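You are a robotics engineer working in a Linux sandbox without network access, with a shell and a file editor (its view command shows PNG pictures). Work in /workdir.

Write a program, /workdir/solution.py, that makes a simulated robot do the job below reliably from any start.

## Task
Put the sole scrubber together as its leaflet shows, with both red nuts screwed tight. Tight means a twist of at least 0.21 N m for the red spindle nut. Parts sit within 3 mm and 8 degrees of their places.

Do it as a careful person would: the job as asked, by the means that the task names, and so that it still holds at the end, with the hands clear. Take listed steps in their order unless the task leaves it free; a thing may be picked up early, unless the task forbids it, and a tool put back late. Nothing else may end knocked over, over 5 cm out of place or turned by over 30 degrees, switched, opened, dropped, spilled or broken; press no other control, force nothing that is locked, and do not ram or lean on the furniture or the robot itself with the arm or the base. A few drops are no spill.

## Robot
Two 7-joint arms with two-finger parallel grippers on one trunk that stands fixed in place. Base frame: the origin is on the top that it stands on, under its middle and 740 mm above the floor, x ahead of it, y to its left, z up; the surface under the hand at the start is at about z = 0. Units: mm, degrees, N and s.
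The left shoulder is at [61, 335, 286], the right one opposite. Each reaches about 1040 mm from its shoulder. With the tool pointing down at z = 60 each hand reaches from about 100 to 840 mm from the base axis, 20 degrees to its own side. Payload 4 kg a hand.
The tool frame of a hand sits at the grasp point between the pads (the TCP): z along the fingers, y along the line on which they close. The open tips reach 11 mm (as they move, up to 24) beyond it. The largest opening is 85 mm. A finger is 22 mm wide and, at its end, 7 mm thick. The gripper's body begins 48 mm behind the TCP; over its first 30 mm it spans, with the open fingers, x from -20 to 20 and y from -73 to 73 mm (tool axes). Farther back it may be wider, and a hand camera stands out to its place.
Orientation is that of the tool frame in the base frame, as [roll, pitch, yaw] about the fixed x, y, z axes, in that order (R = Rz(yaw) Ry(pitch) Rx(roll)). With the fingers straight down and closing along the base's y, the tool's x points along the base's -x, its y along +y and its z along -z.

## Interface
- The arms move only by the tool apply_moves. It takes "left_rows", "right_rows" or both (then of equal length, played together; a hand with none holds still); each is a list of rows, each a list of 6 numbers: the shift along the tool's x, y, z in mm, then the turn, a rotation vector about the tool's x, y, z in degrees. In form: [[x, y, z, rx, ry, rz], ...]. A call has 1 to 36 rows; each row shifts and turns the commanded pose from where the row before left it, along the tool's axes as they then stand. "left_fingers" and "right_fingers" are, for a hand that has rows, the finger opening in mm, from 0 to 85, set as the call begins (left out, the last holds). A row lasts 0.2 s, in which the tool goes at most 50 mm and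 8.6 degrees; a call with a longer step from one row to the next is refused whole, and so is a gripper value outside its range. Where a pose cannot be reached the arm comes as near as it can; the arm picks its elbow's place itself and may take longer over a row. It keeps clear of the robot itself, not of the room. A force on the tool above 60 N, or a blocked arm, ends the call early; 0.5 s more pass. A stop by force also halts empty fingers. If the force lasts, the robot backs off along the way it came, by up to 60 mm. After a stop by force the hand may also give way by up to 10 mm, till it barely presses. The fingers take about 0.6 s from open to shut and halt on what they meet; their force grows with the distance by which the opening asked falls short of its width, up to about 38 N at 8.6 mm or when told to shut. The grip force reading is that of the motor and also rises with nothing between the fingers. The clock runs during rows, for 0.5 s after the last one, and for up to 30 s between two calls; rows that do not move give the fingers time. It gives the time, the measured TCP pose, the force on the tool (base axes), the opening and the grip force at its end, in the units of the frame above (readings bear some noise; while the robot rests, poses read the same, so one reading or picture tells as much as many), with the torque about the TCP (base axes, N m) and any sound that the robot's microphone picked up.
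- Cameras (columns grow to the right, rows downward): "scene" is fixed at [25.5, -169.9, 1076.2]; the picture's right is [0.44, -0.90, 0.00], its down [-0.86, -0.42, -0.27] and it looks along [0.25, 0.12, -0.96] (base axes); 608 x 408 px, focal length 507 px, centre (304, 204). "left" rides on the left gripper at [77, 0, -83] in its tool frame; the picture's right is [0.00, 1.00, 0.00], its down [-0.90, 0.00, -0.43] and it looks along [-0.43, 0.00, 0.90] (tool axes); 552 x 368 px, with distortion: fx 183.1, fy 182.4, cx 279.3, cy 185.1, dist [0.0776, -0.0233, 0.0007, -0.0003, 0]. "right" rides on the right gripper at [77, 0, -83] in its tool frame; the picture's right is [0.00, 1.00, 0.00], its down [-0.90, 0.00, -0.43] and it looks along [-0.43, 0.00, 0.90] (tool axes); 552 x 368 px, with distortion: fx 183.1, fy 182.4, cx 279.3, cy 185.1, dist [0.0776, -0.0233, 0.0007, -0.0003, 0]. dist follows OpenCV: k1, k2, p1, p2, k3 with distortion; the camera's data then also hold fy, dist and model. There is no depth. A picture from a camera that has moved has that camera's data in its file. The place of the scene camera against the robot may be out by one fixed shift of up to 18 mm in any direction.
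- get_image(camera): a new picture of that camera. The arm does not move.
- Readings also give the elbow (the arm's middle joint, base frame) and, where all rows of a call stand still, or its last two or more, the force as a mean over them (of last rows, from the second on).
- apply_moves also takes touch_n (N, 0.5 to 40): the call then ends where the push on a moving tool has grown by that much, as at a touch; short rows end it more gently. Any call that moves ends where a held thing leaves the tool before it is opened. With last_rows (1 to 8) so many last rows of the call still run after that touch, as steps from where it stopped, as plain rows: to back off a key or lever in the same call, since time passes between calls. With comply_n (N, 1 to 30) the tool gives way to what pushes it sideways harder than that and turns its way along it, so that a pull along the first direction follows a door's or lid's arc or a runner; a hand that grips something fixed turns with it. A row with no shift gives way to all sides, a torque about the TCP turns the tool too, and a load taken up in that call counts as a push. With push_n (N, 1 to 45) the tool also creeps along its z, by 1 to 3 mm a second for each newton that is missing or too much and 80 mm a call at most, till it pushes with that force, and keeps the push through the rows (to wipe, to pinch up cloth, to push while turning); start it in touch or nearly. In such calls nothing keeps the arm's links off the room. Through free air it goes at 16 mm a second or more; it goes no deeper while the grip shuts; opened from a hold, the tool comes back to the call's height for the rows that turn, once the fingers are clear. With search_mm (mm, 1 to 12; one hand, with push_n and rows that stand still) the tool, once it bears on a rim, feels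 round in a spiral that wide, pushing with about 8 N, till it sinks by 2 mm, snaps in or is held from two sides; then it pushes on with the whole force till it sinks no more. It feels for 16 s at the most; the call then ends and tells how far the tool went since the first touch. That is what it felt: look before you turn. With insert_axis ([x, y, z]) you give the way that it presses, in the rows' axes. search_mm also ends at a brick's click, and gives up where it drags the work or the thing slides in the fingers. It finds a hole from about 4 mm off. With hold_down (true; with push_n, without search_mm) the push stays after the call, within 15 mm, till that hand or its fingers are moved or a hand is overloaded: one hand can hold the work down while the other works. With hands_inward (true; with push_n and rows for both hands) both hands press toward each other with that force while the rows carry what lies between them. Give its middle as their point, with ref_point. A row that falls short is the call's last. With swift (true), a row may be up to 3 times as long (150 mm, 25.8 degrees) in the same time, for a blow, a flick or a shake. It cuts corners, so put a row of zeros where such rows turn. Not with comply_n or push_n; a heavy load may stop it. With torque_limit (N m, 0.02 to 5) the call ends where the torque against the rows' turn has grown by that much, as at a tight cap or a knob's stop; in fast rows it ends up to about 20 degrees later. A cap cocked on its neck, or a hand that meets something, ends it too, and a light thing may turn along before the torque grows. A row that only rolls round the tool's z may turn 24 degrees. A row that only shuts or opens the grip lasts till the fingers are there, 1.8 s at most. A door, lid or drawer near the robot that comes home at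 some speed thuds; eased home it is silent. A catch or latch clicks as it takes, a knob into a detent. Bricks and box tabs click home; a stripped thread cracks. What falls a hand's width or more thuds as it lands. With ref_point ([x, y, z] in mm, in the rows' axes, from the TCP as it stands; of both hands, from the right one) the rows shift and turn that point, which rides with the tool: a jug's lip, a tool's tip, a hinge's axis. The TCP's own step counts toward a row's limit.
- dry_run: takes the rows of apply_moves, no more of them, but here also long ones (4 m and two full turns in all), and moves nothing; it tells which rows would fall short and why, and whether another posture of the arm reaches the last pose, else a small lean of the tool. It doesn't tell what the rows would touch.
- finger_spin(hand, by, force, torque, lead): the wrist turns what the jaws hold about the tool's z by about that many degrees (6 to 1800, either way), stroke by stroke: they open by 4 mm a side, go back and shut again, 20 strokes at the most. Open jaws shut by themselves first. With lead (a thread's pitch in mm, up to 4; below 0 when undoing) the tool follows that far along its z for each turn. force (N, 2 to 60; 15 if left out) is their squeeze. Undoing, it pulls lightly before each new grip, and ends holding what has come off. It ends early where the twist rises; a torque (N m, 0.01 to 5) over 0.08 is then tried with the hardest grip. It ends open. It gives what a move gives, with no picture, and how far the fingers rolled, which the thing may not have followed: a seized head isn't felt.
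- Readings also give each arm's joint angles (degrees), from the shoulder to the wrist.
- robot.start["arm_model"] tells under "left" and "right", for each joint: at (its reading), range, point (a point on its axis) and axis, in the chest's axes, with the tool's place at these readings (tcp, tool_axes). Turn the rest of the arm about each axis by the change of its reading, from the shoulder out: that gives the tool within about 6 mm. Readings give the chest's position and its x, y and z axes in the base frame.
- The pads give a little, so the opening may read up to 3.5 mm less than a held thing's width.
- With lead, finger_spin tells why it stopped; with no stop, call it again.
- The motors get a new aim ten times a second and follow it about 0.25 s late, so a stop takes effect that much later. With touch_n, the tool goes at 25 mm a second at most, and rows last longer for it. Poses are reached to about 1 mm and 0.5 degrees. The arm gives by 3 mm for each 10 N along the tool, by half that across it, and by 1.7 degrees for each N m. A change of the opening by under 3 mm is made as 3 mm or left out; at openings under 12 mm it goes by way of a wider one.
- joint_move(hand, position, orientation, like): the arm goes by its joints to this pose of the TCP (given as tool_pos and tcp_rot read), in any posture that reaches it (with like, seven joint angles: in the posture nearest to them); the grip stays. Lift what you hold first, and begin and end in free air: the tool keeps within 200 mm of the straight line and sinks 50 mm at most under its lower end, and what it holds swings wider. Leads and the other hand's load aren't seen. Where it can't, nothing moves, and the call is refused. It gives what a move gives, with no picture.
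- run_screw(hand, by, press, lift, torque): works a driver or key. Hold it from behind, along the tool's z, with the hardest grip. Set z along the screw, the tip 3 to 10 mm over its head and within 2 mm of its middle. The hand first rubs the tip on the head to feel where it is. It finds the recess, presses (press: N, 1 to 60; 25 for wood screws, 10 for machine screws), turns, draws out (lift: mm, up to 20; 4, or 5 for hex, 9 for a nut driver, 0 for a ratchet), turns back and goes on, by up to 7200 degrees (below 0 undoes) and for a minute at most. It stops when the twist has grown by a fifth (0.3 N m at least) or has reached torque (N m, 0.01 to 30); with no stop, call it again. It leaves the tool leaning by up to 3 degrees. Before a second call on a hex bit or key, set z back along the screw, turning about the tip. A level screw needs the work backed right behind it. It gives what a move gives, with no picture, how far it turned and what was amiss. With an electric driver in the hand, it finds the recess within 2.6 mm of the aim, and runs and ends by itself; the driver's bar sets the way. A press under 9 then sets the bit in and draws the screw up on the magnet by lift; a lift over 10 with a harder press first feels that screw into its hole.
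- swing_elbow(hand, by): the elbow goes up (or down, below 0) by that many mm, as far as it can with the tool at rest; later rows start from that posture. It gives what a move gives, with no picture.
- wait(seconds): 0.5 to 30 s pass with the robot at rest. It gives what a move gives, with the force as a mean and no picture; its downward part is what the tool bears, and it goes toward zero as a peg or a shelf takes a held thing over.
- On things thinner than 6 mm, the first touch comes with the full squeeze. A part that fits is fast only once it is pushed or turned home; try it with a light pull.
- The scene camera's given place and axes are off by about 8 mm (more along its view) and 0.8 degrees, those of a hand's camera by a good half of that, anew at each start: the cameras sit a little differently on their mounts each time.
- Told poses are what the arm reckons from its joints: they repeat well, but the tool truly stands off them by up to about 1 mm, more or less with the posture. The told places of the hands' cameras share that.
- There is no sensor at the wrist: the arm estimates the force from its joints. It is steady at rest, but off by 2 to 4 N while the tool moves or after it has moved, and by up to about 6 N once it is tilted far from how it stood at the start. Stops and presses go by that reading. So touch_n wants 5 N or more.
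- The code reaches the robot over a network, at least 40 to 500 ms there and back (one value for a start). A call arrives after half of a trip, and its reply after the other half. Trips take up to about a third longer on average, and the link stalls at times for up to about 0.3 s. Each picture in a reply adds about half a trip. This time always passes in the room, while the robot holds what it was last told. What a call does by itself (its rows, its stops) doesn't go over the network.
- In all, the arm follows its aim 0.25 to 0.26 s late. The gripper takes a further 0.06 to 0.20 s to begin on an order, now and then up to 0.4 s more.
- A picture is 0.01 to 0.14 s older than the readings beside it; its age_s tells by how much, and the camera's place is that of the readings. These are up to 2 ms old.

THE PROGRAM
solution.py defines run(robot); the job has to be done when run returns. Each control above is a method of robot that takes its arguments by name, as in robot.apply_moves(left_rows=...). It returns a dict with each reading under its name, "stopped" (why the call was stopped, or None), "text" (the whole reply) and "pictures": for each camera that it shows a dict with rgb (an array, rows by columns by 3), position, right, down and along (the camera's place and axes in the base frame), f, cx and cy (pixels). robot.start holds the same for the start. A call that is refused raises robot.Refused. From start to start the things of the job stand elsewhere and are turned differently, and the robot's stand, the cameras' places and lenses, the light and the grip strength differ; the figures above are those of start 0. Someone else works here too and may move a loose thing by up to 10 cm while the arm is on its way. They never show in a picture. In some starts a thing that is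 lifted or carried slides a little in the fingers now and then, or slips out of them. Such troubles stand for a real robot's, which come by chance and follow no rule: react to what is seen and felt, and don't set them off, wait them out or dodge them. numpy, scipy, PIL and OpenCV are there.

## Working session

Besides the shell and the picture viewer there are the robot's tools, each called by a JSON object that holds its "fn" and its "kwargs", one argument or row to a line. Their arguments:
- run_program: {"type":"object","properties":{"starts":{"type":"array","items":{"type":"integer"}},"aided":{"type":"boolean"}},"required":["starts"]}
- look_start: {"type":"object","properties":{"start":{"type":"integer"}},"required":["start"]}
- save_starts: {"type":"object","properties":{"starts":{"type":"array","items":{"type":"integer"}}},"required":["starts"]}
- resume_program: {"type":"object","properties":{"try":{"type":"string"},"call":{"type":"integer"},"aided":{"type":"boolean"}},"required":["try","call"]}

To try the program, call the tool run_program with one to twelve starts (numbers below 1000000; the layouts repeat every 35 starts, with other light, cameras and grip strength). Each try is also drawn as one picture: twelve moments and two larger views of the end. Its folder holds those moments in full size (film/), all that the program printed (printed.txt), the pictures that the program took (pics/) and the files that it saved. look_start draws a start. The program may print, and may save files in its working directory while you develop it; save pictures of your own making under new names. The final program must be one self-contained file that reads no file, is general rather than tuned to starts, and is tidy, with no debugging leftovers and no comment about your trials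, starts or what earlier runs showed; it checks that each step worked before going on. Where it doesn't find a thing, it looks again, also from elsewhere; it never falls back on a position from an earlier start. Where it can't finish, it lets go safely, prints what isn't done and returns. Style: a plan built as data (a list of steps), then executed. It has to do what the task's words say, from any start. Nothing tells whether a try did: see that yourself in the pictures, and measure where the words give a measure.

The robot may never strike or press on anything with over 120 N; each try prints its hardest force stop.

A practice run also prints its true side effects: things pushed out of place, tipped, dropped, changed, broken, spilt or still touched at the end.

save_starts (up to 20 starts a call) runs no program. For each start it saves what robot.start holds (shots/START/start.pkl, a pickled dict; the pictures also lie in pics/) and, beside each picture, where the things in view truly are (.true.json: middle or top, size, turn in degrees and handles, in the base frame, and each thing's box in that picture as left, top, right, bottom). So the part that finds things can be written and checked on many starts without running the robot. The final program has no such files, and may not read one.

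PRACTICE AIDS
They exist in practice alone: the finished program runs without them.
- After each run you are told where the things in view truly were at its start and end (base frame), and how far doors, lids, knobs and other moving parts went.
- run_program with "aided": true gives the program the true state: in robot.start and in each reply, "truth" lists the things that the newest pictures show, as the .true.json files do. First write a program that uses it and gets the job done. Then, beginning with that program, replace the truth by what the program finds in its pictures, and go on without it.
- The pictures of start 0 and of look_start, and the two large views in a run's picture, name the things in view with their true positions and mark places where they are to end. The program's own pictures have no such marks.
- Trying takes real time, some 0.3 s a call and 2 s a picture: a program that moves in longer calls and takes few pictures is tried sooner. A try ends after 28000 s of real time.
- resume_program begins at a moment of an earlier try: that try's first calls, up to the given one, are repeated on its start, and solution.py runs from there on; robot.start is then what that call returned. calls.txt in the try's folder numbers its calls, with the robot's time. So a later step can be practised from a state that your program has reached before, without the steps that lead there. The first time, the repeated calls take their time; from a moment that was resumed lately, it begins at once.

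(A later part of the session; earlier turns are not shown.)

```bash
cd /workdir; cat src/d_arm.py src/e_map.py src/f_hand.py
```

```text
# ---------------------------------------------------------------- the arms

class Arm:
    """Kinematics of one arm, kept in the elbow-up posture in which its links lie in an upright plane."""

    def __init__(self, start, hand):
        model = start["arm_model"][hand]
        chest = Pose(np.array(start["chest position"]), np.array(start["chest axes"]).T)
        points, tcp = chest(model["point"]), chest(model["tcp"])
        self.shoulder = np.array([points[0, 0], points[0, 1], points[1, 2]])
        self.upper, self.fore, self.hand = np.linalg.norm(np.diff([*points[1:6:2], tcp], axis=0), axis=1)
        self.limits = np.array(model["range"]) + np.outer([5, 3, 3, 4, 5, 4, 7], [1, -1])
        self.limits[3, 0], self.limits[5, 0] = 22, 12  # a nearly straight elbow or wrist follows rows badly
        side = SIDE[hand]
        self.signs = np.array([-side, 1, side, 1, side, 1, side])

    def posture(self, tool):
        """Joint angles that reach the tool pose, or None."""
        wrist = tool.p - self.hand * tool.R[:, 2] - self.shoulder
        bend = (wrist @ wrist - self.upper ** 2 - self.fore ** 2) / (2 * self.upper * self.fore)
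        if abs(bend) > 1:
            return None
        bend = np.arccos(bend)
        pitch = np.arctan2(np.hypot(*wrist[:2]), wrist[2]) - np.arctan2(self.fore * np.sin(bend),
                                                                        self.upper + self.fore * np.cos(bend))
        swing, pitch, bend = np.degrees([np.arctan2(wrist[1], wrist[0]), pitch, bend])
        rest = (turn("z", swing) @ turn("y", pitch + bend)).T @ tool.R * [-1, -1, 1]
        roll = np.degrees(np.arctan2(rest[1, 2], rest[0, 2]))
        rest = turn("z", -roll) @ rest
        tip, spin = np.degrees([np.arctan2(rest[0, 2], rest[2, 2]), np.arctan2(rest[1, 0], rest[1, 1])])
        joints = np.array([swing, pitch, 0, bend, roll, tip, spin]) * self.signs
        return joints if np.all((joints > self.limits[:, 0]) & (joints < self.limits[:, 1])) else None

    def follow(self, tools):
        """Postures that go smoothly through a row of tool poses, or None."""
        postures = []
        for tool in tools:
            postures.append(self.posture(tool))
            if postures[-1] is None:
                return None
        return postures if np.abs(np.diff(postures, axis=0)).max(initial=0) < 35 else None

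    def legs(self, start, goal):
        """Postures that cut a swing into legs so short that the arm takes each straight in its joints."""
        middle = (start + goal) / 2
        ends = [self.links(joints)[2].p for joints in (start, middle, goal)]
        if np.linalg.norm((ends[0] + ends[2]) / 2 - ends[1]) < 70 and np.all(np.abs(goal - start) < [90] * 6 + [140]):
            return [goal]
        return self.legs(start, middle) + self.legs(middle, goal)

    def links(self, joints):
        """Elbow, wrist and tool pose at these joint angles."""
        q = joints * self.signs
        axes = turn("z", q[0]) @ turn("y", q[1])
        elbow = self.shoulder + self.upper * axes[:, 2]
        axes = axes @ turn("z", q[2]) @ turn("y", q[3])
        wrist = elbow + self.fore * axes[:, 2]
        axes = axes @ turn("z", q[4]) @ turn("y", q[5]) @ turn("z", q[6]) * [-1, -1, 1]
        return elbow, wrist, Pose(wrist + self.hand * axes[:, 2], axes)


# ---------------------------------------------------------------- what stands in the way

class Solid:
    """An upright convex prism with a level or sloping top."""

    def __init__(self, corners, top, slope=(0.0, 0.0), shrink=0.0):
        self.corners = cv2.convexHull(np.asarray(corners, np.float32)[:, :2].copy())[:, 0].astype(float)
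        self.normals = unit(np.roll(self.corners, -1, 0) - self.corners)[:, ::-1] * [1, -1]
        self.offsets = (self.normals * self.corners).sum(1) - shrink
        self.top, self.slope = top, np.array(slope)
        self.middle = np.append(self.corners.mean(0), 0.0)

    @staticmethod
    def box(pose, half, top):
        return Solid(pose([[x * half[0], y * half[1], 0] for x, y in product((-1, 1), (-1, 1))]), top)

    @staticmethod
    def column(middle, radius, top):
        return Solid(circle(radius, 0, 16)[0][:, :2] + middle[:2], top)

    def distance(self, points):
        side = (points[..., :2] @ self.normals.T - self.offsets).max(-1)
        above = (points[..., 2] - self.top - points[..., :2] @ self.slope) / np.hypot(1, np.linalg.norm(self.slope))
        return np.hypot(np.maximum(side, 0), np.maximum(above, 0)) + np.minimum(np.maximum(side, above), 0)


def part_solid(kind, pose):
    hull = pose(kind.hull)
    return Solid(hull, hull[:, 2].max())


def sweep_heights(views, xs, ys):
    """Points at which the views agree on the pattern that they see, from a sweep of level planes."""
    shades = [cv2.GaussianBlur(np.log(view.channel("light") + 0.15), (0, 0), 0.7) for view in views]
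    levels, agreement = np.arange(0, 280, LEVEL_STEP), []
    for z in levels:
        grid = level_grid(xs, ys, z).astype(np.float32)
        total, squares, count = np.zeros((3, len(xs), len(ys)), np.float32)
        for view, shade in zip(views, shades):
            if view.camera.p[2] > z + 50:
                pattern, seen = view.sample(shade, grid)
                seen = cv2.GaussianBlur(seen.astype(np.float32), (0, 0), 1.5) > 0.999
                pattern -= cv2.GaussianBlur(pattern, (0, 0), 1.5)
                pattern *= seen / np.sqrt(cv2.GaussianBlur(pattern * pattern, (0, 0), 1.8) + 1e-3)
                total, squares, count = total + pattern, squares + pattern * pattern, count + seen
        agreement.append(cv2.GaussianBlur(total * total - squares, (0, 0), 1.8) / np.maximum(count * (count - 1), 12))
    return level_grid(xs, ys, levels[np.argmax(agreement, 0)])[np.max(agreement, 0) > 0.25]


def clusters(points, least):
    """Groups of at least so many points that hang together."""
    cells = np.round((points - points.min(0)) / [2 * CELL, 2 * CELL, LEVEL_STEP]).astype(int)
    filled = np.zeros(cells.max(0) + 1, bool)
    filled[tuple(cells.T)] = True
    labels = ndimage.label(ndimage.maximum_filter(filled, (7, 7, 4)))[0][tuple(cells.T)]
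    return [points[labels == label] for label in np.flatnonzero(np.bincount(labels) >= least)]


def enclose(points):
    """A solid round the points; a leaning board is taken to go on above what was seen of it."""
    level = np.c_[points[:, :2], np.ones(len(points))]
    triples = np.random.default_rng(0).integers(len(points), size=(300, 3))
    planes = (np.linalg.pinv(level[triples]) @ points[triples, 2:])[..., 0]
    fits = np.abs(planes @ level.T - points[:, 2]) < 10
    board = fits[fits.sum(1).argmax()]
    *slope, top = np.linalg.lstsq(level[board], points[board, 2], rcond=None)[0]
    steepness = np.linalg.norm(slope)
    if steepness < 1 or board.mean() < 0.4 or points[board, 2].min() > 40:
        return Solid(points, np.percentile(points[:, 2], 90) + 8, shrink=2.0)
    seen = points[board, :2]
    foot, ridge = (seen + np.outer(z - top - seen @ slope, slope) / steepness ** 2 for z in (0.0, BOARD_Z))
    return Solid(np.r_[foot, ridge], top + 5, slope, shrink=3.0)


def wall_behind(outward, offset):
    """The solid that fills all beyond a line."""
    along = np.array([-outward[1], outward[0]])
    return Solid([2000 * a * along + (offset + 2000 * b) * outward for a, b in product((-1, 1), (0, 1))], 3000.0)


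def find_walls(marks, inside):
    """Walls that rise from long straight marks on the bench, beyond all the points inside."""
    walls = []
    while True:
        best = (150, None, None)
        for outward in circle(1, 0, 720)[1][:, :2]:
            beyond = np.sort(marks @ outward)
            beyond = beyond[beyond > (inside @ outward).max()]
            counts = np.searchsorted(beyond, beyond + 14) - np.arange(len(beyond))
            if len(beyond) and counts.max() > best[0]:
                best = (counts.max(), outward, beyond[counts.argmax()] + 7)
        _, outward, offset = best
        if outward is None:
            return walls
        walls.append(wall_behind(outward, offset))
        marks = marks[marks @ outward < offset - 25]


def map_bench(views, known):
    """Solids for all that the views show besides the known solids: furniture, leaflets and walls."""
    def clear_of(solids, points):
        return points[np.min([solid.distance(points) for solid in solids], 0) > 22]

    points = clear_of(known, sweep_heights(views, np.arange(60, 840, 2 * CELL), np.arange(-680, 680, 2 * CELL)))
    solids = [enclose(group) for group in clusters(points[points[:, 2] > 15], 120)]
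    solids = [solid for solid in solids if solid.distance(np.array([k.middle for k in known])).min() > 0]
    inside = np.concatenate([solid.corners for solid in known])
    unseen = wall_behind(np.array([1.0, 0.0]), max(inside[:, 0].max() + 80, 700))
    return solids + [unseen] + find_walls(clear_of(solids + [unseen], points[points[:, 2] < 9])[:, :2], inside)


class Setback(Exception):
    """Something did not go as planned; the step can be tried anew."""


@dataclass
class Load:
    part: "Part"
    hold: Pose  # the tool's pose in the part's frame
    width: float


class Hand:
    """One arm with its gripper and camera, as the program drives it."""

    def __init__(self, robot, name):
        self.robot, self.name = robot, name
        self.arm = Arm(robot.start, name)
        self.read(robot.start)
        self.aim = self.tool  # the commanded pose, from which rows go on
        self.trail = []  # the poses by which the hand gets back from its work into free air
        self.load = None
        self.parked = False
        self.eye = Eye(robot.start["pictures"][name], self.tool)

    def read(self, reply):
        rotation = Rotation.from_euler("xyz", reply[f"{self.name}_tcp_rot"], degrees=True)
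        self.tool = Pose(np.array(reply[f"{self.name}_tool_pos"], float), rotation.as_matrix())
        self.joints = np.array(reply[f"{self.name}_joint angles"], float)
        self.width = reply[f"{self.name}_width"]
        self.stopped = reply["stopped"] or ""

    @property
    def foot(self):
        """The height of its load's foot."""
        return (self.tool * self.load.hold.inverse()).p[2]

    def holds(self, width):
        return max(width - 4, 2) < self.width < width + 6.5

    def check_load(self):
        if self.load and not self.holds(self.load.width):
            raise Setback(f"the {self.load.part.name} has slipped out of the fingers")

    def look(self):
        return View(self.eye, self.robot.get_image(camera=self.name)["pictures"][self.name]["rgb"], self.tool)

    def swing(self, joints, back=True):
        """Go to a posture by the joints; where something stops the arm, it goes back by a leg."""
        for leg in self.arm.legs(self.joints, joints):
            start, goal = self.joints, self.arm.links(leg)[2]
            angles = Rotation.from_matrix(goal.R).as_euler("xyz", degrees=True)
            try:
                self.read(self.robot.joint_move(hand=self.name, position=goal.p.tolist(), orientation=angles.tolist(),
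                                                like=leg.tolist()))
            except self.robot.Refused as refusal:
                raise Setback(f"a move was refused: {refusal}") from refusal
            stopped, arrived = self.stopped, not self.stopped and np.linalg.norm(self.tool.p - goal.p) < 4
            self.aim, self.parked = goal if arrived else self.tool, False
            self.check_load()
            if not arrived:
                if back:
                    self.swing(start, back=False)
                raise Setback(f"the arm did not arrive: {stopped}")

    def can_follow(self, tools):
        rows = [start.step_to(goal).tolist() for start, goal in zip([self.aim] + tools, tools)]
        return "fall short" not in self.robot.dry_run(**{f"{self.name}_rows": rows})["text"]

    def slide(self, goal, step=30.0, opening=None, **options):
        """Go straight to a pose; true if the tool got there with no stop."""
        start = self.aim
        way, twist = goal.p - start.p, start.step_to(goal)[3:]
        count = int(np.clip(np.ceil(max(np.linalg.norm(way) / step, np.linalg.norm(twist) / 6)), 1, 36))
        axes = [start.nudged([0, 0, 0, *twist * k / count]).R for k in range(count)]
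        options[f"{self.name}_rows"] = [[*(R.T @ way / count).tolist(), *(twist / count).tolist()] for R in axes]
        if opening is not None:
            options[f"{self.name}_fingers"] = float(opening)
        self.read(self.robot.apply_moves(**options))
        arrived = not self.stopped and np.linalg.norm(self.tool.p - goal.p) < 5
        if arrived:
            self.aim = goal
        elif "row's line" in self.stopped:
            share = np.clip((self.tool.p - start.p) @ way / max(way @ way, 1e-9), 0, 1)
            self.aim = start.nudged([*start.R.T @ way * share, *twist * share])
        else:
            self.aim = self.tool
        self.check_load()
        return arrived

    def move(self, goal, **options):
        if not self.slide(goal, **options):
            raise Setback(f"the tool did not arrive: {self.stopped or 'it fell short'}")

    def rise(self):
        """Go back up the trail."""
        while self.trail:
            goal = self.trail.pop()
            if goal.p[2] > self.aim.p[2] + 1:
                self.move(goal, touch_n=20)

    def grip(self, opening):
        self.slide(self.aim, opening=opening)

    def let_go(self):
        self.load = None
        self.grip(min(self.width + RELEASE, 85))

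    def spin(self, torque):
        """Screw down the nut between the fingers; true once the twist has risen to the torque."""
        self.read(self.robot.finger_spin(hand=self.name, by=1440, force=15, torque=torque, lead=THREAD_PITCH))
        self.aim = self.tool
        return "rose to the torque" in self.stopped
```

```bash
cd /workdir; cat src/g_plan.py
```

```text
# ---------------------------------------------------------------- choosing grasps and ways

PARK = np.array([0.0, -10, 0, 40, 0, 50, 90])
LEANS = range(-40, 61, 10)
APPROACH = (150, 110, 70, 35, 0)  # heights over a grasp or a place; the first is where the arm swings in
HOVER_Z = 180.0  # of a part's foot over the housing
LOWEST_ON_SPINDLE = 75.0  # any lower and the spindle's pin would meet the palm
SPARE, RELEASE = 16.0, 11.0  # how much wider than a part the fingers come down on it, and leave it


def tip_reach(opening):
    """How far the fingertips stand beyond the TCP."""
    return np.interp(opening, [10, 30, 40, 50, 55, 65, 75, 85], [24.5, 23.7, 22.6, 21.1, 20.1, 17.8, 14.8, 11.0])


@cache
def hand_balls(opening):
    """Balls that cover the hand: rows of x, y, z in the tool's axes and radius."""
    tip, half = tip_reach(opening), opening / 2
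    knuckle = [np.interp(opening, [0, 50, 85], values) for values in ([55, 61, 62], [-64, -76, -87])]
    finger = np.array([(x, half + 3.5, tip - 3.5, 3.5) for x in (-7.5, 0, 7.5)]
                      + [(x, half + out, tip - back, out) for x in (-5, 5) for out, back in ((6, 19), (8, 36))]
                      + [(x, y, z, 11) for x in (-6, 6) for y, z in np.linspace((half + 15, tip - 50), knuckle, 4)]
                      + [(0, 0.6 * half + 8, -52, 20), (0, 30, -88, 24), (56, 11, -146, 18), (56, 32, -146, 18)])
    body = ([(0, 0, -68, 21), (-41, 0, -95, 19), (-41, 0, -110, 19), (82, 0, -99, 21), (55, 0, -116, 11)]
            + [(0, 0, -z, 42 if z < 220 else 47) for z in range(120, 320, 30)])
    return np.r_[finger, finger * [1, -1, 1, 1], body]


def load_balls(load):
    """Balls that cover the hand together with the edges of its load."""
    hull = load.hold.inverse()(load.part.kind.hull)
    points = hull[::2] if load.part.kind.round else np.array([(a + b) / 2 for a, b in product(hull, hull)])
    return np.r_[hand_balls(load.width), np.c_[points, np.ones(len(points))]]


def clearance(arm, postures, balls, solids):
    """For each posture, the least gap between the solids or the bench and the arm with these balls on its tool."""
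    points = []
    for joints in postures:
        elbow, wrist, tool = arm.links(joints)
        points.append(np.r_[tool(balls[:, :3]), np.linspace(wrist, elbow, 7), np.linspace(elbow, arm.shoulder, 9)[:5]])
    points, radii = np.array(points), np.r_[balls[:, 3], np.full(12, 50.0)]
    over_bench = np.where(radii > 10, points[..., 2], np.inf)  # the fingers may come near it
    return (np.min([over_bench] + [solid.distance(points) for solid in solids], 0) - radii).min(1)


def room(arm, tools, balls, solids):
    """The clearance along a row of tool poses; far below zero if the arm can't follow them smoothly."""
    postures = arm.follow(tools)
    return clearance(arm, postures, balls, solids).min() if postures else -999.0


def awkwardness(arm, tool):
    """Grows where the wrist is nearly straight, turned over or near the end of its spin."""
    joints = arm.posture(tool)
    if joints is None:
        return 999.0
    roll, tip, spin = np.abs(joints[4:])
    return max(30 - tip, 0) / 5 + max(roll - 60, 0) / 25 + (spin / 150) ** 4


def lowering(kind, seat, hold):
    """Tool poses on the way from over the housing down to where a part is let go."""
    lowest = max(seat.p[2], LOWEST_ON_SPINDLE * kind.round)
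    return [seat.shifted(UP * (z - seat.p[2])) * hold for z in np.linspace(HOVER_Z, lowest, 4)]


def descent(tool):
    return [tool.shifted(UP * above) for above in APPROACH]


def best_of(options, cost, merit, cap):
    """The option whose capped merit less its cost is highest, and that score."""
    best, top = None, -100.0
    for price, option in sorted(((cost(option), option) for option in options), key=lambda pair: pair[0]):
        if cap - price <= top:
            break
        score = min(merit(option), cap) - price
        if score > top:
            best, top = option, score
    return best, top


def way_out(arm, tool, balls, solids, straight):
    """A trail from free air down to a tool pose: its last stretch is upright, the rest slants off what is near."""
    def trail(shift):
        return [tool.shifted(by) for by in (shift, shift * [1, 1, 0] + UP * (straight + 25), UP * straight)]

    def merit(shift):
        top, knee, low = trail(shift)
        postures = arm.follow([Pose(p, tool.R) for p in [*np.linspace(tool.p, low.p, 2), *np.linspace(low.p, knee.p, 4)[1:],
                                                         *np.linspace(knee.p, top.p, 5)[1:]]])
        if not postures:
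            return -999.0
        gaps = clearance(arm, postures, balls, solids)
        return min(gaps[4:].min(), 18) + 0.3 * min(gaps[-1], 40) + 3 * min(gaps.min() - min(gaps[0], 6), 0)

    shifts = [shift for top in (APPROACH[0], 210) for shift in [UP * top, *circle(25, top, 8)[0], *circle(50, top, 8)[0]]]
    best = best_of(shifts, lambda shift: 0.05 * np.hypot(*shift[:2]) + 0.02 * shift[2], merit, 30)[0]
    return trail(shifts[0] if best is None else best)


@dataclass(eq=False)
class Part:
    name: str
    pose: Pose = None  # None while it isn't known where the part is
    mounted: bool = False
    tries: list = field(default_factory=list)  # the grasps that were tried on it

    @property
    def kind(self):
        return KINDS[self.name]

    @property
    def stance(self):
        """The one of its own axes that points up the most."""
        up = self.pose.R[2]
        return np.sign(up) * (np.abs(up) == np.abs(up).max())

    @property
    def ready(self):
        """Whether it stands upright on the bench."""
        return self.pose.upright and self.pose.p[2] < 2

    @property
    def width(self):
        """Across its height where it lies on its side, else across its y."""
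        return self.kind.height if self.stance[1] else self.kind.width

    def rests(self):
        """Its orientations on the bench after it is set down, at most a quarter turn about the pads nearer to upright."""
        if self.stance[1] or self.stance[2] < 0:
            return [turn("y", 90), turn("y", -90)]
        return [np.eye(3)]


@dataclass
class Grasp:
    hand: Hand
    part: Part
    yaw: float
    lean: float

    def tool(self):
        """The tool's pose with the pads on the part."""
        part, kind, pose = self.part, self.part.kind, self.part.pose
        across = turn("z", self.yaw)[:, 1]
        if kind.round:
            closing = unit(across - pose.R[:, 2] * (pose.R[:, 2] @ across))
        else:
            closing = pose.R[:, 2 if part.stance[1] else 1]
            closing = closing * np.sign(closing @ across)
        ahead = unit(np.cross(closing, UP))
        axes = np.c_[ahead, closing, np.cross(ahead, closing)] @ pointing_down(0, self.lean)
        tip = tip_reach(part.width)
        pinch = axes @ [-4 * np.clip(self.lean / 20, -1, 1), 0, tip - 6]
        drop = -tip * axes[2, 2] + 11 * abs(axes[2, 0]) + (part.width / 2 + 5) * abs(axes[2, 1])
        middle = pose([0, 0, kind.height / 2 if part.stance[1] else max(kind.height / 2, kind.floor + 2)])
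        floor = pose(kind.hull)[:, 2].min() + (kind.floor if part.ready else 1.5)
        tips = floor if part.ready else max(floor, middle[2] - 13)
        return Pose(np.array([middle[0] - pinch[0], middle[1] - pinch[1], tips + drop]), axes)

    def load(self):
        return Load(self.part, self.part.pose.inverse() * self.tool(), self.part.width)

    def cost(self):
        """Prefer an upright hand, a short reach, the arm that is at work already, and no repeat of a failure."""
        repeats = sum(3 + 7 * (other.hand is self.hand) * np.exp(-abs(wrap(other.yaw - self.yaw)) / 40
                                                                 - abs(other.lean - self.lean) / 20)
                      for other in self.part.tries)
        offset, tool = self.part.pose.p - self.hand.arm.shoulder, self.tool()
        return (0.15 * abs(self.lean) + 0.15 * max(-self.lean, 0) + 40 * abs(tool.R[2, 1]) + 0.006 * np.hypot(*offset[:2])
                + repeats + 1.0 * self.hand.parked + awkwardness(self.hand.arm, tool))


class Bench:
    """What is known of the bench: the housing as each arm reckons it, the parts, and all else as solids."""

    def __init__(self, hands):
        self.hands, self.housing, self.others = hands, {}, []
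        self.parts = [Part(name) for action, name, _ in PLAN if action == "mount"]

    def loose(self, name=None):
        return [part for part in self.parts if part.pose and not part.mounted and name in (None, part.name)]

    def solids(self, hand, without=None, axis=None):
        """All that this hand has to keep off, but for one part or what stands on one upright axis."""
        housing = self.housing[hand.name]
        things = [part_solid(part.kind, part.pose) for part in self.parts if part.pose and part is not without]
        things += [Solid.column(housing([0, side * SPINDLE_Y, 0]), 7, PIN_Z) for side in (-1, 1)]
        things = [solid for solid in things if axis is None or np.hypot(*(solid.middle - axis)[:2]) > 6]
        bases = [Solid.column(other.arm.shoulder, *((50, 345) if other is hand else (62, 760))) for other in self.hands]
        trunk = [Solid.column(np.zeros(2), 62, 135), Solid.column(np.zeros(2), 36, 1100)]
        return things + bases + trunk + [Solid.box(housing, HOUSING_HALF, FRAME_Z)] + self.others

    def seat(self, hand, name, side):
        """Where the next part of this name goes."""
        housing = self.housing[hand.name]
        if not KINDS[name].round:
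            return housing * Pose.flat(0, side * SLOT_Y, DECK_Z)
        axis = housing([0, side * SPINDLE_Y, 0])
        below = [part.kind.height for part in self.parts if part.mounted and np.hypot(*(part.pose.p - axis)[:2]) < 6]
        return housing * Pose.flat(0, side * SPINDLE_Y, COLLAR_Z + sum(below))

    def seating(self, hand, load, side):
        """The best of the turns in which a load fits its seat, and its score."""
        kind, seat = load.part.kind, self.seat(hand, load.part.name, side)
        balls, solids = hand_balls(kind.width + RELEASE), self.solids(hand, load.part, seat.p)
        return best_of([seat * Pose.flat(0, 0, 0, yaw) for yaw in np.arange(0, 360, kind.period or 30)],
                       lambda pose: awkwardness(hand.arm, pose * load.hold),
                       lambda pose: room(hand.arm, lowering(kind, pose, load.hold), balls, solids), 6)

    def laying(self, hand, load):
        """The best pose in which to set a load down on a free patch of the bench, and its score."""
        part, balls, solids = load.part, hand_balls(min(load.width + RELEASE, 85)), self.solids(hand, load.part)
        spots = level_grid(np.arange(160, 560, 40), np.arange(-440, 441, 40), 0.0).reshape(-1, 3)
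        spare = np.min([solid.distance(spots) for solid in solids], 0) - np.hypot(*part.kind.half)
        worth = np.minimum(spare, 60) - 0.03 * np.linalg.norm(spots - part.pose.p, axis=1)
        options = []
        for index, rest, yaw in product(np.argsort(-worth)[:8], part.rests(), range(0, 360, 30)):
            hull = part.kind.hull @ (turn("z", yaw) @ rest).T
            pose = Pose(spots[index] - [*hull.mean(0)[:2], hull[:, 2].min()], turn("z", yaw) @ rest)
            if spare[index] > 10 and (pose * load.hold).R[2, 2] < -0.3:
                options.append((pose, 0.05 * (worth.max() - worth[index])))
        best, score = best_of(options, lambda option: option[1] + awkwardness(hand.arm, option[0] * load.hold),
                              lambda option: room(hand.arm, descent(option[0] * load.hold), balls, solids) - 8, 6)
        return best and best[0], score

    def choose_grasp(self, parts, side):
        """The one of these parts, the arm and the grasp with the most room at both ends."""
        options = [Grasp(hand, part, yaw, lean) for part, hand, lean in product(parts, self.hands, LEANS)
                   for yaw in range(0, 360, 10 if part.kind.round else 90)]
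        solids = {(hand, part): self.solids(hand, part) for part, hand in product(parts, self.hands)}

        def merit(grasp):
            hand, part = grasp.hand, grasp.part
            gap = room(hand.arm, descent(grasp.tool()), hand_balls(part.width + SPARE), solids[hand, part])
            if gap < -15:
                return -999.0
            then = self.seating(hand, grasp.load(), side) if part.ready else self.laying(hand, grasp.load())
            return min(gap, 14) + 2 * min(gap - 4, 0) + min(then[1] - 5, 0)

        return best_of(options, Grasp.cost, merit, 14)[0]

    def route(self, hand, goal):
        """Postures by which the arm swings to a goal posture with room to spare."""
        if not self.others:  # the survey keeps high above the bench
            return [goal]
        arm, start = hand.arm, hand.joints
        balls = load_balls(hand.load) if hand.load else hand_balls(round(hand.width))
        solids = self.solids(hand, hand.load and hand.load.part)

        def beside(joints):
            shifts = [UP * 70, UP * 160, *circle(110, 90, 8)[0]]
            return [via for via in (arm.posture(arm.links(joints)[2].shifted(by)) for by in shifts) if via is not None]

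        def merit(way):
            legs = [np.linspace(a, b, 2 + int(np.abs(b - a).max() / 4)) for a, b in zip([start] + way, way)]
            return clearance(arm, np.concatenate(legs), balls, solids).min()

        ends = min(*clearance(arm, [start, goal], balls, solids), 30)
        ways = [[goal]] + [[via, goal] for joints in (start, goal, (start + goal) / 2) for via in beside(joints)]
        ways += [[first, second, goal] for first, second in product(beside(start), beside(goal))]
        way = best_of(ways, lambda option: 3 * len(option), merit, ends - 2)[0]
        if not way or merit(way) < min(ends - 4, 14):
            raise Setback("there is no free way for the arm")
        return way
```

```bash
cd /workdir; cat src/h_job.py; cat dev/hooks.py dev/rec.py
```

```text
# ---------------------------------------------------------------- the job

SURVEY = [  # x, y (outward), z, yaw (outward), lean: views that cover an arm's half of the bench
    (420, 200, 300, 10, 0), (520, 300, 320, 20, -10), (480, 290, 280, 90, -15), (310, 290, 270, 95, -20),
    (330, 300, 270, 165, -20), (340, 150, 270, 180, 0), (210, 90, 270, 180, -10), (250, 100, 270, 265, -15)]
ROUND_THE_HOUSING = [  # ahead, aside, z, yaw: views for the calibration
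    (35, 0, 235, 270), (30, -60, 205, 180), (30, 60, 205, 180), (35, 0, 235, 90), (30, 60, 205, 5), (30, -60, 205, 5)]
PECKS = {  # for round parts and others: shifts along a part's x and y, and turns, tried where it doesn't go in
    True: [(0, 0, 0), (1, 0, 0), (-1, 0, 0), (0, 1, 0), (0, -1, 0), (0, 0, 4), (0, 0, -4), (1.2, 1.2, 0),
           (-1.2, 1.2, 0), (-1.2, -1.2, 0), (1.2, -1.2, 0), (2.2, 0, 0), (-2.2, 0, 0), (0, 2.2, 0), (0, -2.2, 0)],
    False: [(0, 0, 0), (1, 0, 0), (-1, 0, 0), (0, 1, 0), (0, -1, 0), (1, 1, 0), (-1, 1, 0), (-1, -1, 0), (1, -1, 0),
            (0, 0, 1.2), (0, 0, -1.2), (2, 0.5, 0), (2, -0.5, 0), (-2, -0.5, 0), (-2, 0.5, 0), (0, 2, 0), (0, -2, 0)]}
ATTEMPTS = 8


class Job:
    def __init__(self, robot):
        self.hands = [Hand(robot, name) for name in HANDS]
        self.bench = Bench(self.hands)

    # ---- moving about

    def park(self, hand):
        if not hand.parked:
            hand.rise()
            for joints in self.bench.route(hand, PARK):
                hand.swing(joints)
            hand.parked = True

    def travel(self, hand, tools):
        """Swing the hand through free air to the first of these poses, ready to go on down through the others."""
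        postures = hand.arm.follow(tools)
        if not postures:
            raise Setback("a pose is out of reach")
        hand.rise()
        for other in self.hands:
            if other is not hand:
                self.park(other)
        for joints in self.bench.route(hand, postures[0]):
            hand.swing(joints)
        if tools[1:] and not hand.can_follow(tools[1:]):
            raise Setback("the arm can't go down there")
        hand.trail = tools[:-1]

    def tour(self, hand, tools):
        """Pictures from those of the poses that the hand gets to."""
        views = []
        for tool in tools:
            with suppress(Setback):
                self.travel(hand, [tool])
                views.append(hand.look())
        return views

    def nearest_hand(self, place):
        return min(self.hands, key=lambda hand: np.linalg.norm(hand.arm.shoulder - place) + 150 * hand.parked)

    # ---- looking

    def overview(self, hand, lift=0):
        side = SIDE[hand.name]
        return self.tour(hand, [Pose(np.array([x, side * y, z + lift]), pointing_down(side * yaw, lean))
                                for x, y, z, yaw, lean in SURVEY])

    def circle_housing(self, hand, housing):
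        side = SIDE[hand.name]
        return self.tour(hand, [Pose((housing * Pose.flat(0, 0, 0, side * yaw))([ahead, side * aside, z]),
                                     pointing_down(housing.yaw + side * yaw)) for ahead, aside, z, yaw in ROUND_THE_HOUSING])

    def survey(self):
        """Calibrate both cameras, and find the housing, the parts and all that is in the way."""
        bench, views, housing = self.bench, [], None
        for hand in self.hands:
            wide = self.overview(hand)
            hand.eye.balance(wide)
            housing = housing or spot_housing(wide) or spot_housing(self.overview(hand, lift=60))
            if not housing:
                raise Setback("the housing was not found")
            close = self.circle_housing(hand, housing)
            housing, misfit = calibrate(close, housing) if len(close) > 3 else (None, np.inf)
            if misfit > 0.7:
                raise Setback("the views of the housing do not agree")
            bench.housing[hand.name] = housing
            views += wide + close
        self.update(views)
        bench.others = map_bench(views, bench.solids(self.hands[0]))

    def update(self, views, middle=(380, 0), reach=(400, 620)):
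        """Bring the loose parts' places up to date from these views; true if any lies elsewhere than thought."""
        bench, seen, news = self.bench, [], []
        xs, ys = (np.arange(centre - half, centre + half, CELL) for centre, half in zip(middle, reach))
        housing = Solid.box(bench.housing[HANDS[0]], HOUSING_HALF, FRAME_Z)
        for name, rough in spot_parts(views, xs, ys):
            hidden = min(solid.distance(rough.p) for solid in bench.others + [housing]) < -8
            pose = not hidden and sight(views, name, rough)
            same = [part for part in bench.loose(name) if pose and np.linalg.norm(part.pose.p - pose.p) < 10]
            if same:
                seen.append(same[0])
            elif pose:
                news.append((name, pose))
        changed = False
        for name, pose in news:
            def strayed(part):
                return np.linalg.norm(part.pose.p - pose.p) if part.pose else 139

            missing = [part for part in bench.parts if part.name == name and not part.mounted and part not in seen
                       and strayed(part) < 140 and not (part.pose and sight(views, name, part.pose))]
            if missing:
                part = min(missing, key=strayed)
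                part.pose, part.tries, changed = pose, [], True
                seen.append(part)
        return changed

    def look_round(self, middle):
        """Pictures of a place from several sides."""
        hand = self.nearest_hand(middle)
        solids, tools = self.bench.solids(hand), []
        for quarter in range(0, 360, 90):
            options = [Pose(turn("z", quarter + yaw) @ [-back, 0, z] + middle * [1, 1, 0], pointing_down(quarter + yaw, lean))
                       for yaw, back, z, lean in product((0, -30, 30), (-30, 40, 120), (200, 260), (0, -20, 20))]
            tools += [tool for tool in options if room(hand.arm, [tool], hand_balls(85), solids) > 25][:1]
        hand.rise()
        hand.grip(85)
        return self.tour(hand, tools)

    def search(self, part, place):
        """Look for a part that was last at this place."""
        part.pose = None
        views = self.look_round(place)
        if views:
            self.update(views, place[:2], (240, 240))

    def search_all(self):
        for hand in self.hands:
            hand.rise()
            hand.grip(85)
        self.update([view for hand in self.hands for view in self.overview(hand)])

    # ---- handling

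    def confirm(self, grasp):
        """Measure the part from where the hand is, and make sure that nothing round it has been moved."""
        part, view = grasp.part, grasp.hand.look()
        pose = sight([view], part.name, part.pose)
        if pose:
            part.pose = pose
        if self.update([view], part.pose.p[:2], (160, 160)):
            raise Setback("a part has been moved")
        if not pose:
            self.search(part, part.pose.p)
            raise Setback(f"the {part.name} was not seen where it lay")

    def take(self, grasp):
        """Shut the fingers on the part, and see how it sits between them."""
        hand, part, load = grasp.hand, grasp.part, grasp.load()
        hand.grip(0)
        view, pose = hand.look(), hand.tool * load.hold.inverse()
        if part.ready:
            pose, support = (measure([view], part.name, part.pose) if part.kind.round else
                             fit_part([view], part.name, pose, np.eye(6)[[0]]))
        if not hand.holds(load.width) or part.ready and support < part.kind.support:
            hand.grip(load.width + SPARE)
            raise Setback(f"the fingers did not close well on the {part.name}")
        part.pose, hand.load = pose, Load(part, pose.inverse() * hand.tool, load.width)

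    def pick(self, grasp):
        """Take a part and lift it into free air."""
        hand, part = grasp.hand, grasp.part
        opening, solids = part.width + SPARE, self.bench.solids(hand, part)
        part.tries.append(grasp)
        self.travel(hand, way_out(hand.arm, grasp.tool(), hand_balls(opening), solids, 50) + [grasp.tool()])
        self.confirm(grasp)
        for tool in hand.trail[1:]:
            hand.move(tool, opening=opening, touch_n=12)
        self.confirm(grasp)
        hand.move(grasp.tool(), step=5, touch_n=8)
        self.take(grasp)
        hand.trail = way_out(hand.arm, hand.aim, load_balls(hand.load), solids, 10)
        hand.rise()

    def set_down(self, hand):
        """Lay what the hand holds on a free patch of the bench."""
        part, pose = hand.load.part, self.bench.laying(hand, hand.load)[0]
        if not pose:
            raise Setback(f"there is no room to lay the {part.name} down")
        tool = pose * hand.load.hold
        self.travel(hand, descent(tool))
        hand.move(tool.shifted(UP * 20), touch_n=10)
        hand.slide(tool.shifted(UP * -4), step=2, touch_n=6)
        hand.let_go()
        part.pose, part.tries = pose, part.tries * part.ready
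        hand.rise()

    @staticmethod
    def gauge(hand):
        """See whether the load has slid in the fingers; returns the height of its foot."""
        load, view = hand.load, hand.look()
        pose, support = measure_height(view, load.part.name, hand.tool * load.hold.inverse(), (0, -4, -8))
        if support < load.part.kind.support:
            raise Setback(f"the {load.part.name} has shifted in the fingers")
        if abs(pose.p[2] - hand.foot) > 1.5:
            load.hold = pose.inverse() * hand.tool
        return hand.foot

    def insert(self, hand, seat):
        """Lower the load into its seat, feeling round where it lands on an edge."""
        def tool(z, peck):
            return seat * Pose.flat(peck[0], peck[1], z - seat.p[2], peck[2]) * hand.load.hold

        kind = hand.load.part.kind
        lowest = max(seat.p[2], LOWEST_ON_SPINDLE * kind.round)
        goal, enough = (lowest - 2.5 * (lowest == seat.p[2]), lowest + 2.5) if kind.period else (PIN_Z - 12, PIN_Z - 4)
        self.gauge(hand)
        hand.move(tool((PIN_Z if kind.round else FRAME_Z) + 10, (0, 0, 0)), touch_n=12)
        for peck in PECKS[kind.round]:
            if any(peck):
                hand.move(tool(hand.foot + 3, peck))
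            hand.slide(tool(goal, peck), step=2.0 if kind.round else 1.0, touch_n=6 if kind.round else 5)
            if hand.foot < enough or self.gauge(hand) < enough:
                return
        raise Setback("the part does not go into its seat")

    def fetch(self, name, side):
        """Pick up a part of this name; one that has fallen over is first stood upright. Returns the hand."""
        for _ in range(4):
            if not self.bench.loose(name):
                self.search_all()
            grasp = self.bench.choose_grasp(self.bench.loose(name), side)
            if not grasp:
                raise Setback(f"no {name} was found within reach")
            ready = grasp.part.ready
            self.pick(grasp)
            if ready:
                return grasp.hand
            self.set_down(grasp.hand)
        raise Setback(f"the {name} does not stand upright")

    def mount(self, name, side):
        hand = self.fetch(name, side)
        part, seat = hand.load.part, self.bench.seating(hand, hand.load, side)[0]
        if not seat:
            raise Setback(f"the {name} can't be set in as it is held")
        self.travel(hand, lowering(part.kind, seat, hand.load.hold))
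        del hand.trail[1:]
        self.insert(hand, seat)
        hand.let_go()
        part.pose, part.mounted = seat, True
        hand.rise()
        hand.look()

    def tighten(self, name, side):
        """Spin the nut down until the twist has twice risen to the torque."""
        bench = self.bench
        axis = bench.housing[HANDS[0]]([0, side * SPINDLE_Y, 0])
        nut = min((part for part in bench.parts if part.name == name and part.mounted),
                  key=lambda part: np.linalg.norm(part.pose.p - axis))
        hand = self.nearest_hand(axis)
        nut.pose = bench.housing[hand.name] * Pose.flat(0, side * SPINDLE_Y, PIN_Z - 8)
        offset = axis - hand.arm.shoulder
        tool = Pose(nut.pose.p + UP * (nut.kind.floor + tip_reach(nut.width)),
                    pointing_down(np.degrees(np.arctan2(offset[1], offset[0])) + 180))
        self.travel(hand, [tool.shifted(UP * 50), tool])
        hand.grip(nut.width + SPARE)
        hand.look()
        hand.move(tool, step=5, touch_n=8)
        stops = 0
        for _ in range(6):
            stops = stops + 1 if hand.spin(NUT_TORQUE) else 0
            if stops == 2:
                break
        hand.trail = [hand.aim.shifted(UP * 55)]
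        hand.rise()
        hand.look()
        if stops < 2:
            raise Setback("the nut does not come tight")

    def recover(self):
        """After a setback: look for what was lost, lay down what is still held, and get into free air."""
        for hand in self.hands:
            if hand.load and not hand.holds(hand.load.width):
                part, hand.load = hand.load.part, None
                self.search(part, hand.tool.p)
            hand.rise()
            if hand.load:
                self.set_down(hand)

    def attempt(self, action, *details):
        """Carry out one step, anew after each setback; returns what kept it from being done, if anything."""
        trouble = None
        for _ in range(ATTEMPTS):
            try:
                self.recover()
                return getattr(self, action)(*details)
            except Setback as setback:
                trouble = setback
        return trouble


def run(robot):
    job = Job(robot)
    steps = [("survey",)] + PLAN
    for index, step in enumerate(steps):
        trouble = job.attempt(*step)
        if trouble:
            print(f"Stopped, as {trouble}. Not done: {steps[index:]}")
            break
    else:
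        print("The sole scrubber is put together and both nuts are tight.")
    for hand in job.hands:
        job.attempt("park", hand)


# ---- dev hooks
import pickle as _pk, os as _os, sys as _sys, json as _js, io as _io
def _kindof(n):
    for k,v in {'black brush':'black ring','blue brush':'blue ring','white brush':'white ring','flange':'flange','nut':'nut','guard':'guard','sole brush':'brush'}.items():
        if k in n: return v
def _near(name,p):
    c=[t for t in REC.truth if _kindof(t['name'])==name]
    if not c: return None
    t=min(c,key=lambda t:np.linalg.norm(np.array(t['centre'])-p)); return t['centre'],t['yaw'],t['tilt']
def _wrapm(cls,name,pre=None,post=None):
    f=getattr(cls,name); static=isinstance(cls.__dict__[name],staticmethod)
    def g(*a,**k):
        if pre: pre(*a,**k)
        try: r=f(*a,**k)
        except Setback as e:
            if not getattr(e,'told',0): e.told=1; dbg(f'!! #{REC.n} t={REC.clock} SETBACK in {name}:',e)
            raise
        if post: post(r,*a,**k)
        return r
    setattr(cls,name,staticmethod(g) if static else g)
def _wrapf(name,post):
    f=globals()[name]
    def g(*a,**k):
        r=f(*a,**k); post(r,*a,**k); return r
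    globals()[name]=g
class _Pk(_pk.Pickler):
    def persistent_id(s,o):
        if o is REC: return 'REC'
        if isinstance(o,type) and globals().get(o.__name__) is o and o.__module__==Job.__module__: return 'cls:'+o.__name__
class _Up(_pk.Unpickler):
    def persistent_load(s,i): return REC if i=='REC' else globals()[i[4:]]
def _save(job):
    _os.makedirs('jobs',exist_ok=True)
    with open(f'jobs/{REC.n}.pkl','wb') as f: _Pk(f).dump((job,REC.step))
_wrapm(Job,'attempt',lambda j,*a:setattr(REC,'step',REC.step+1))
_wrapm(Job,'mount',lambda j,n,s:dbg(f'== #{REC.n} t={REC.clock} mount',n,s))
_wrapm(Job,'tighten',lambda j,n,s:dbg(f'== #{REC.n} t={REC.clock} tighten',n,s))
_wrapm(Job,'recover',_save); _wrapm(Job,'travel')
_wrapm(Job,'search',lambda j,p,m:dbg(f'#{REC.n} search',p.name,m),lambda r,j,p,m:dbg(f'#{REC.n}  found',p.pose and (p.pose.p,p.pose.R[2]),'truth',_near(p.name,m*[1,1,0])))
_wrapm(Job,'search_all',lambda j:dbg('search_all'))
_wrapm(Job,'set_down',lambda j,h:dbg(f'#{REC.n} set_down'))
_wrapm(Job,'survey',None,lambda r,j:dbg('survey',{h:(P.p,round(P.yaw,2)) for h,P in j.bench.housing.items()},'missing',[p.name for p in j.bench.parts if not p.pose],'solids',len(j.bench.others)))
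_wrapm(Job,'update',None,lambda r,j,v,*a:(r and len(v)<20) and dbg('update changed',[(p.name,p.pose and p.pose.p[:2].round()) for p in j.bench.parts if not p.mounted]))
_wrapm(Job,'pick',lambda j,g:dbg(f'pick {g.hand.name} {g.part.pose.p.round()} yaw {g.yaw%360:.0f} lean {g.lean} gap {room(g.hand.arm,descent(g.tool()),hand_balls(g.part.width+SPARE),j.bench.solids(g.hand,g.part)):.1f}'))
_wrapm(Job,'take',None,lambda r,j,g:dbg(f'  held #{REC.n}',g.part.pose.p[:2],round(g.part.pose.yaw,1),'w',g.hand.width,'in tool',g.hand.load.hold.inverse().p,'truth',_near(g.part.name,g.part.pose.p)))
_wrapf('measure_height',lambda r,v,n,p,o:dbg(f'  gauge #{REC.n} dz {r[0].p[2]-p.p[2]:.1f} sup {r[1]:.2f}',r[0].p,'truth',_near(n,p.p)))
_wrapf('way_out',lambda r,a,t,*x:np.hypot(*(r[0].p-t.p)[:2])>1 and dbg('  slant',r[0].p-t.p))
_wrapm(Job,'insert',lambda j,h,seat:(setattr(REC,'n0',REC.n),setattr(REC,'seat',seat)),
       lambda r,j,h,seat:dbg('  in: calls',REC.n-REC.n0,'foot %.1f'%h.foot,'seat',seat.p,round(seat.yaw)))
_wrapm(Bench,'route',None,lambda r,b,h,g:len(r)>1 and dbg('  route',len(r)))
_wrapm(Hand,'spin',None,lambda r,h,t:dbg('  spin',r,h.tool.p,REC.clock))


# ---- dev recorder
import pickle as _pk, time as _tm, builtins as _bi, traceback as _tb
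_LOG=open('log.txt','a',buffering=1)
def dbg(*a): _bi.print(*a,file=_LOG)
np.set_printoptions(precision=2,suppress=True,linewidth=220)
class _Rec:
    def __init__(s,robot):
        s._r=robot; s.Refused=robot.Refused; s.start=robot.start; s.f=open('rec.pkl','wb'); s.n=0; s.truth=[]; s.clock=0; s.step=-1; s._dump('start',{},robot.start)
    def _dump(s,name,kw,r):
        if isinstance(r,dict):
            r=dict(r); r['pictures']={c:dict(P,rgb=cv2.imencode('.png',P['rgb'])[1]) for c,P in r.get('pictures',{}).items()}
            for c in ('left','right','scene'): r.pop(c,None)
            if r.get('truth'): s.truth=r['truth']
            s.clock=r.get('clock',s.clock)
        _pk.dump((name,kw,r),s.f); s.f.flush()
    def __getattr__(s,name):
        def call(**kw):
            s.n+=1
            try: r=getattr(s._r,name)(**kw)
            except s.Refused as e:
                dbg(f'#{s.n} REFUSED',name,e); s._dump(name,kw,str(e)); raise
            s._dump(name,kw,r)
            extra=[l for l in r['text'].split('\n') if any(k in l for k in ('sound','leant','heard','thud','crack','microphone'))]
            if (r.get('stopped') and 'as much as was asked' not in r['stopped']) or extra: dbg(f'#{s.n} t={s.clock} {name} STOP',r.get('stopped'),extra)
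            return r
        return call
_run=run
def _resume():
    """resume.json: list of saved job files; the one whose tool poses match robot.start is used."""
    for f in _js.load(open('/workdir/dev/resume.json')):
        job,step=_Up(open('/workdir/runs/'+f,'rb')).load()
        if all(np.linalg.norm(h.tool.p-REC.start[h.name+'_tool_pos'])<1.0 for h in job.hands): return job,step
def run(robot):
    global REC, Job, PLAN
    REC=_Rec(robot)
    try:
        if robot.start['clock']<1: return _run(REC)
        job,step=_resume(); REC.step=step-1; dbg('resumed at step',step)
        for s in ([('survey',)]+PLAN)[step:step+_js.load(open('/workdir/dev/resume_steps.json'))]:
            t=job.attempt(*s)
            if t: dbg('STOPPED',t); break
    except Exception:
        dbg(_tb.format_exc()); raise
```

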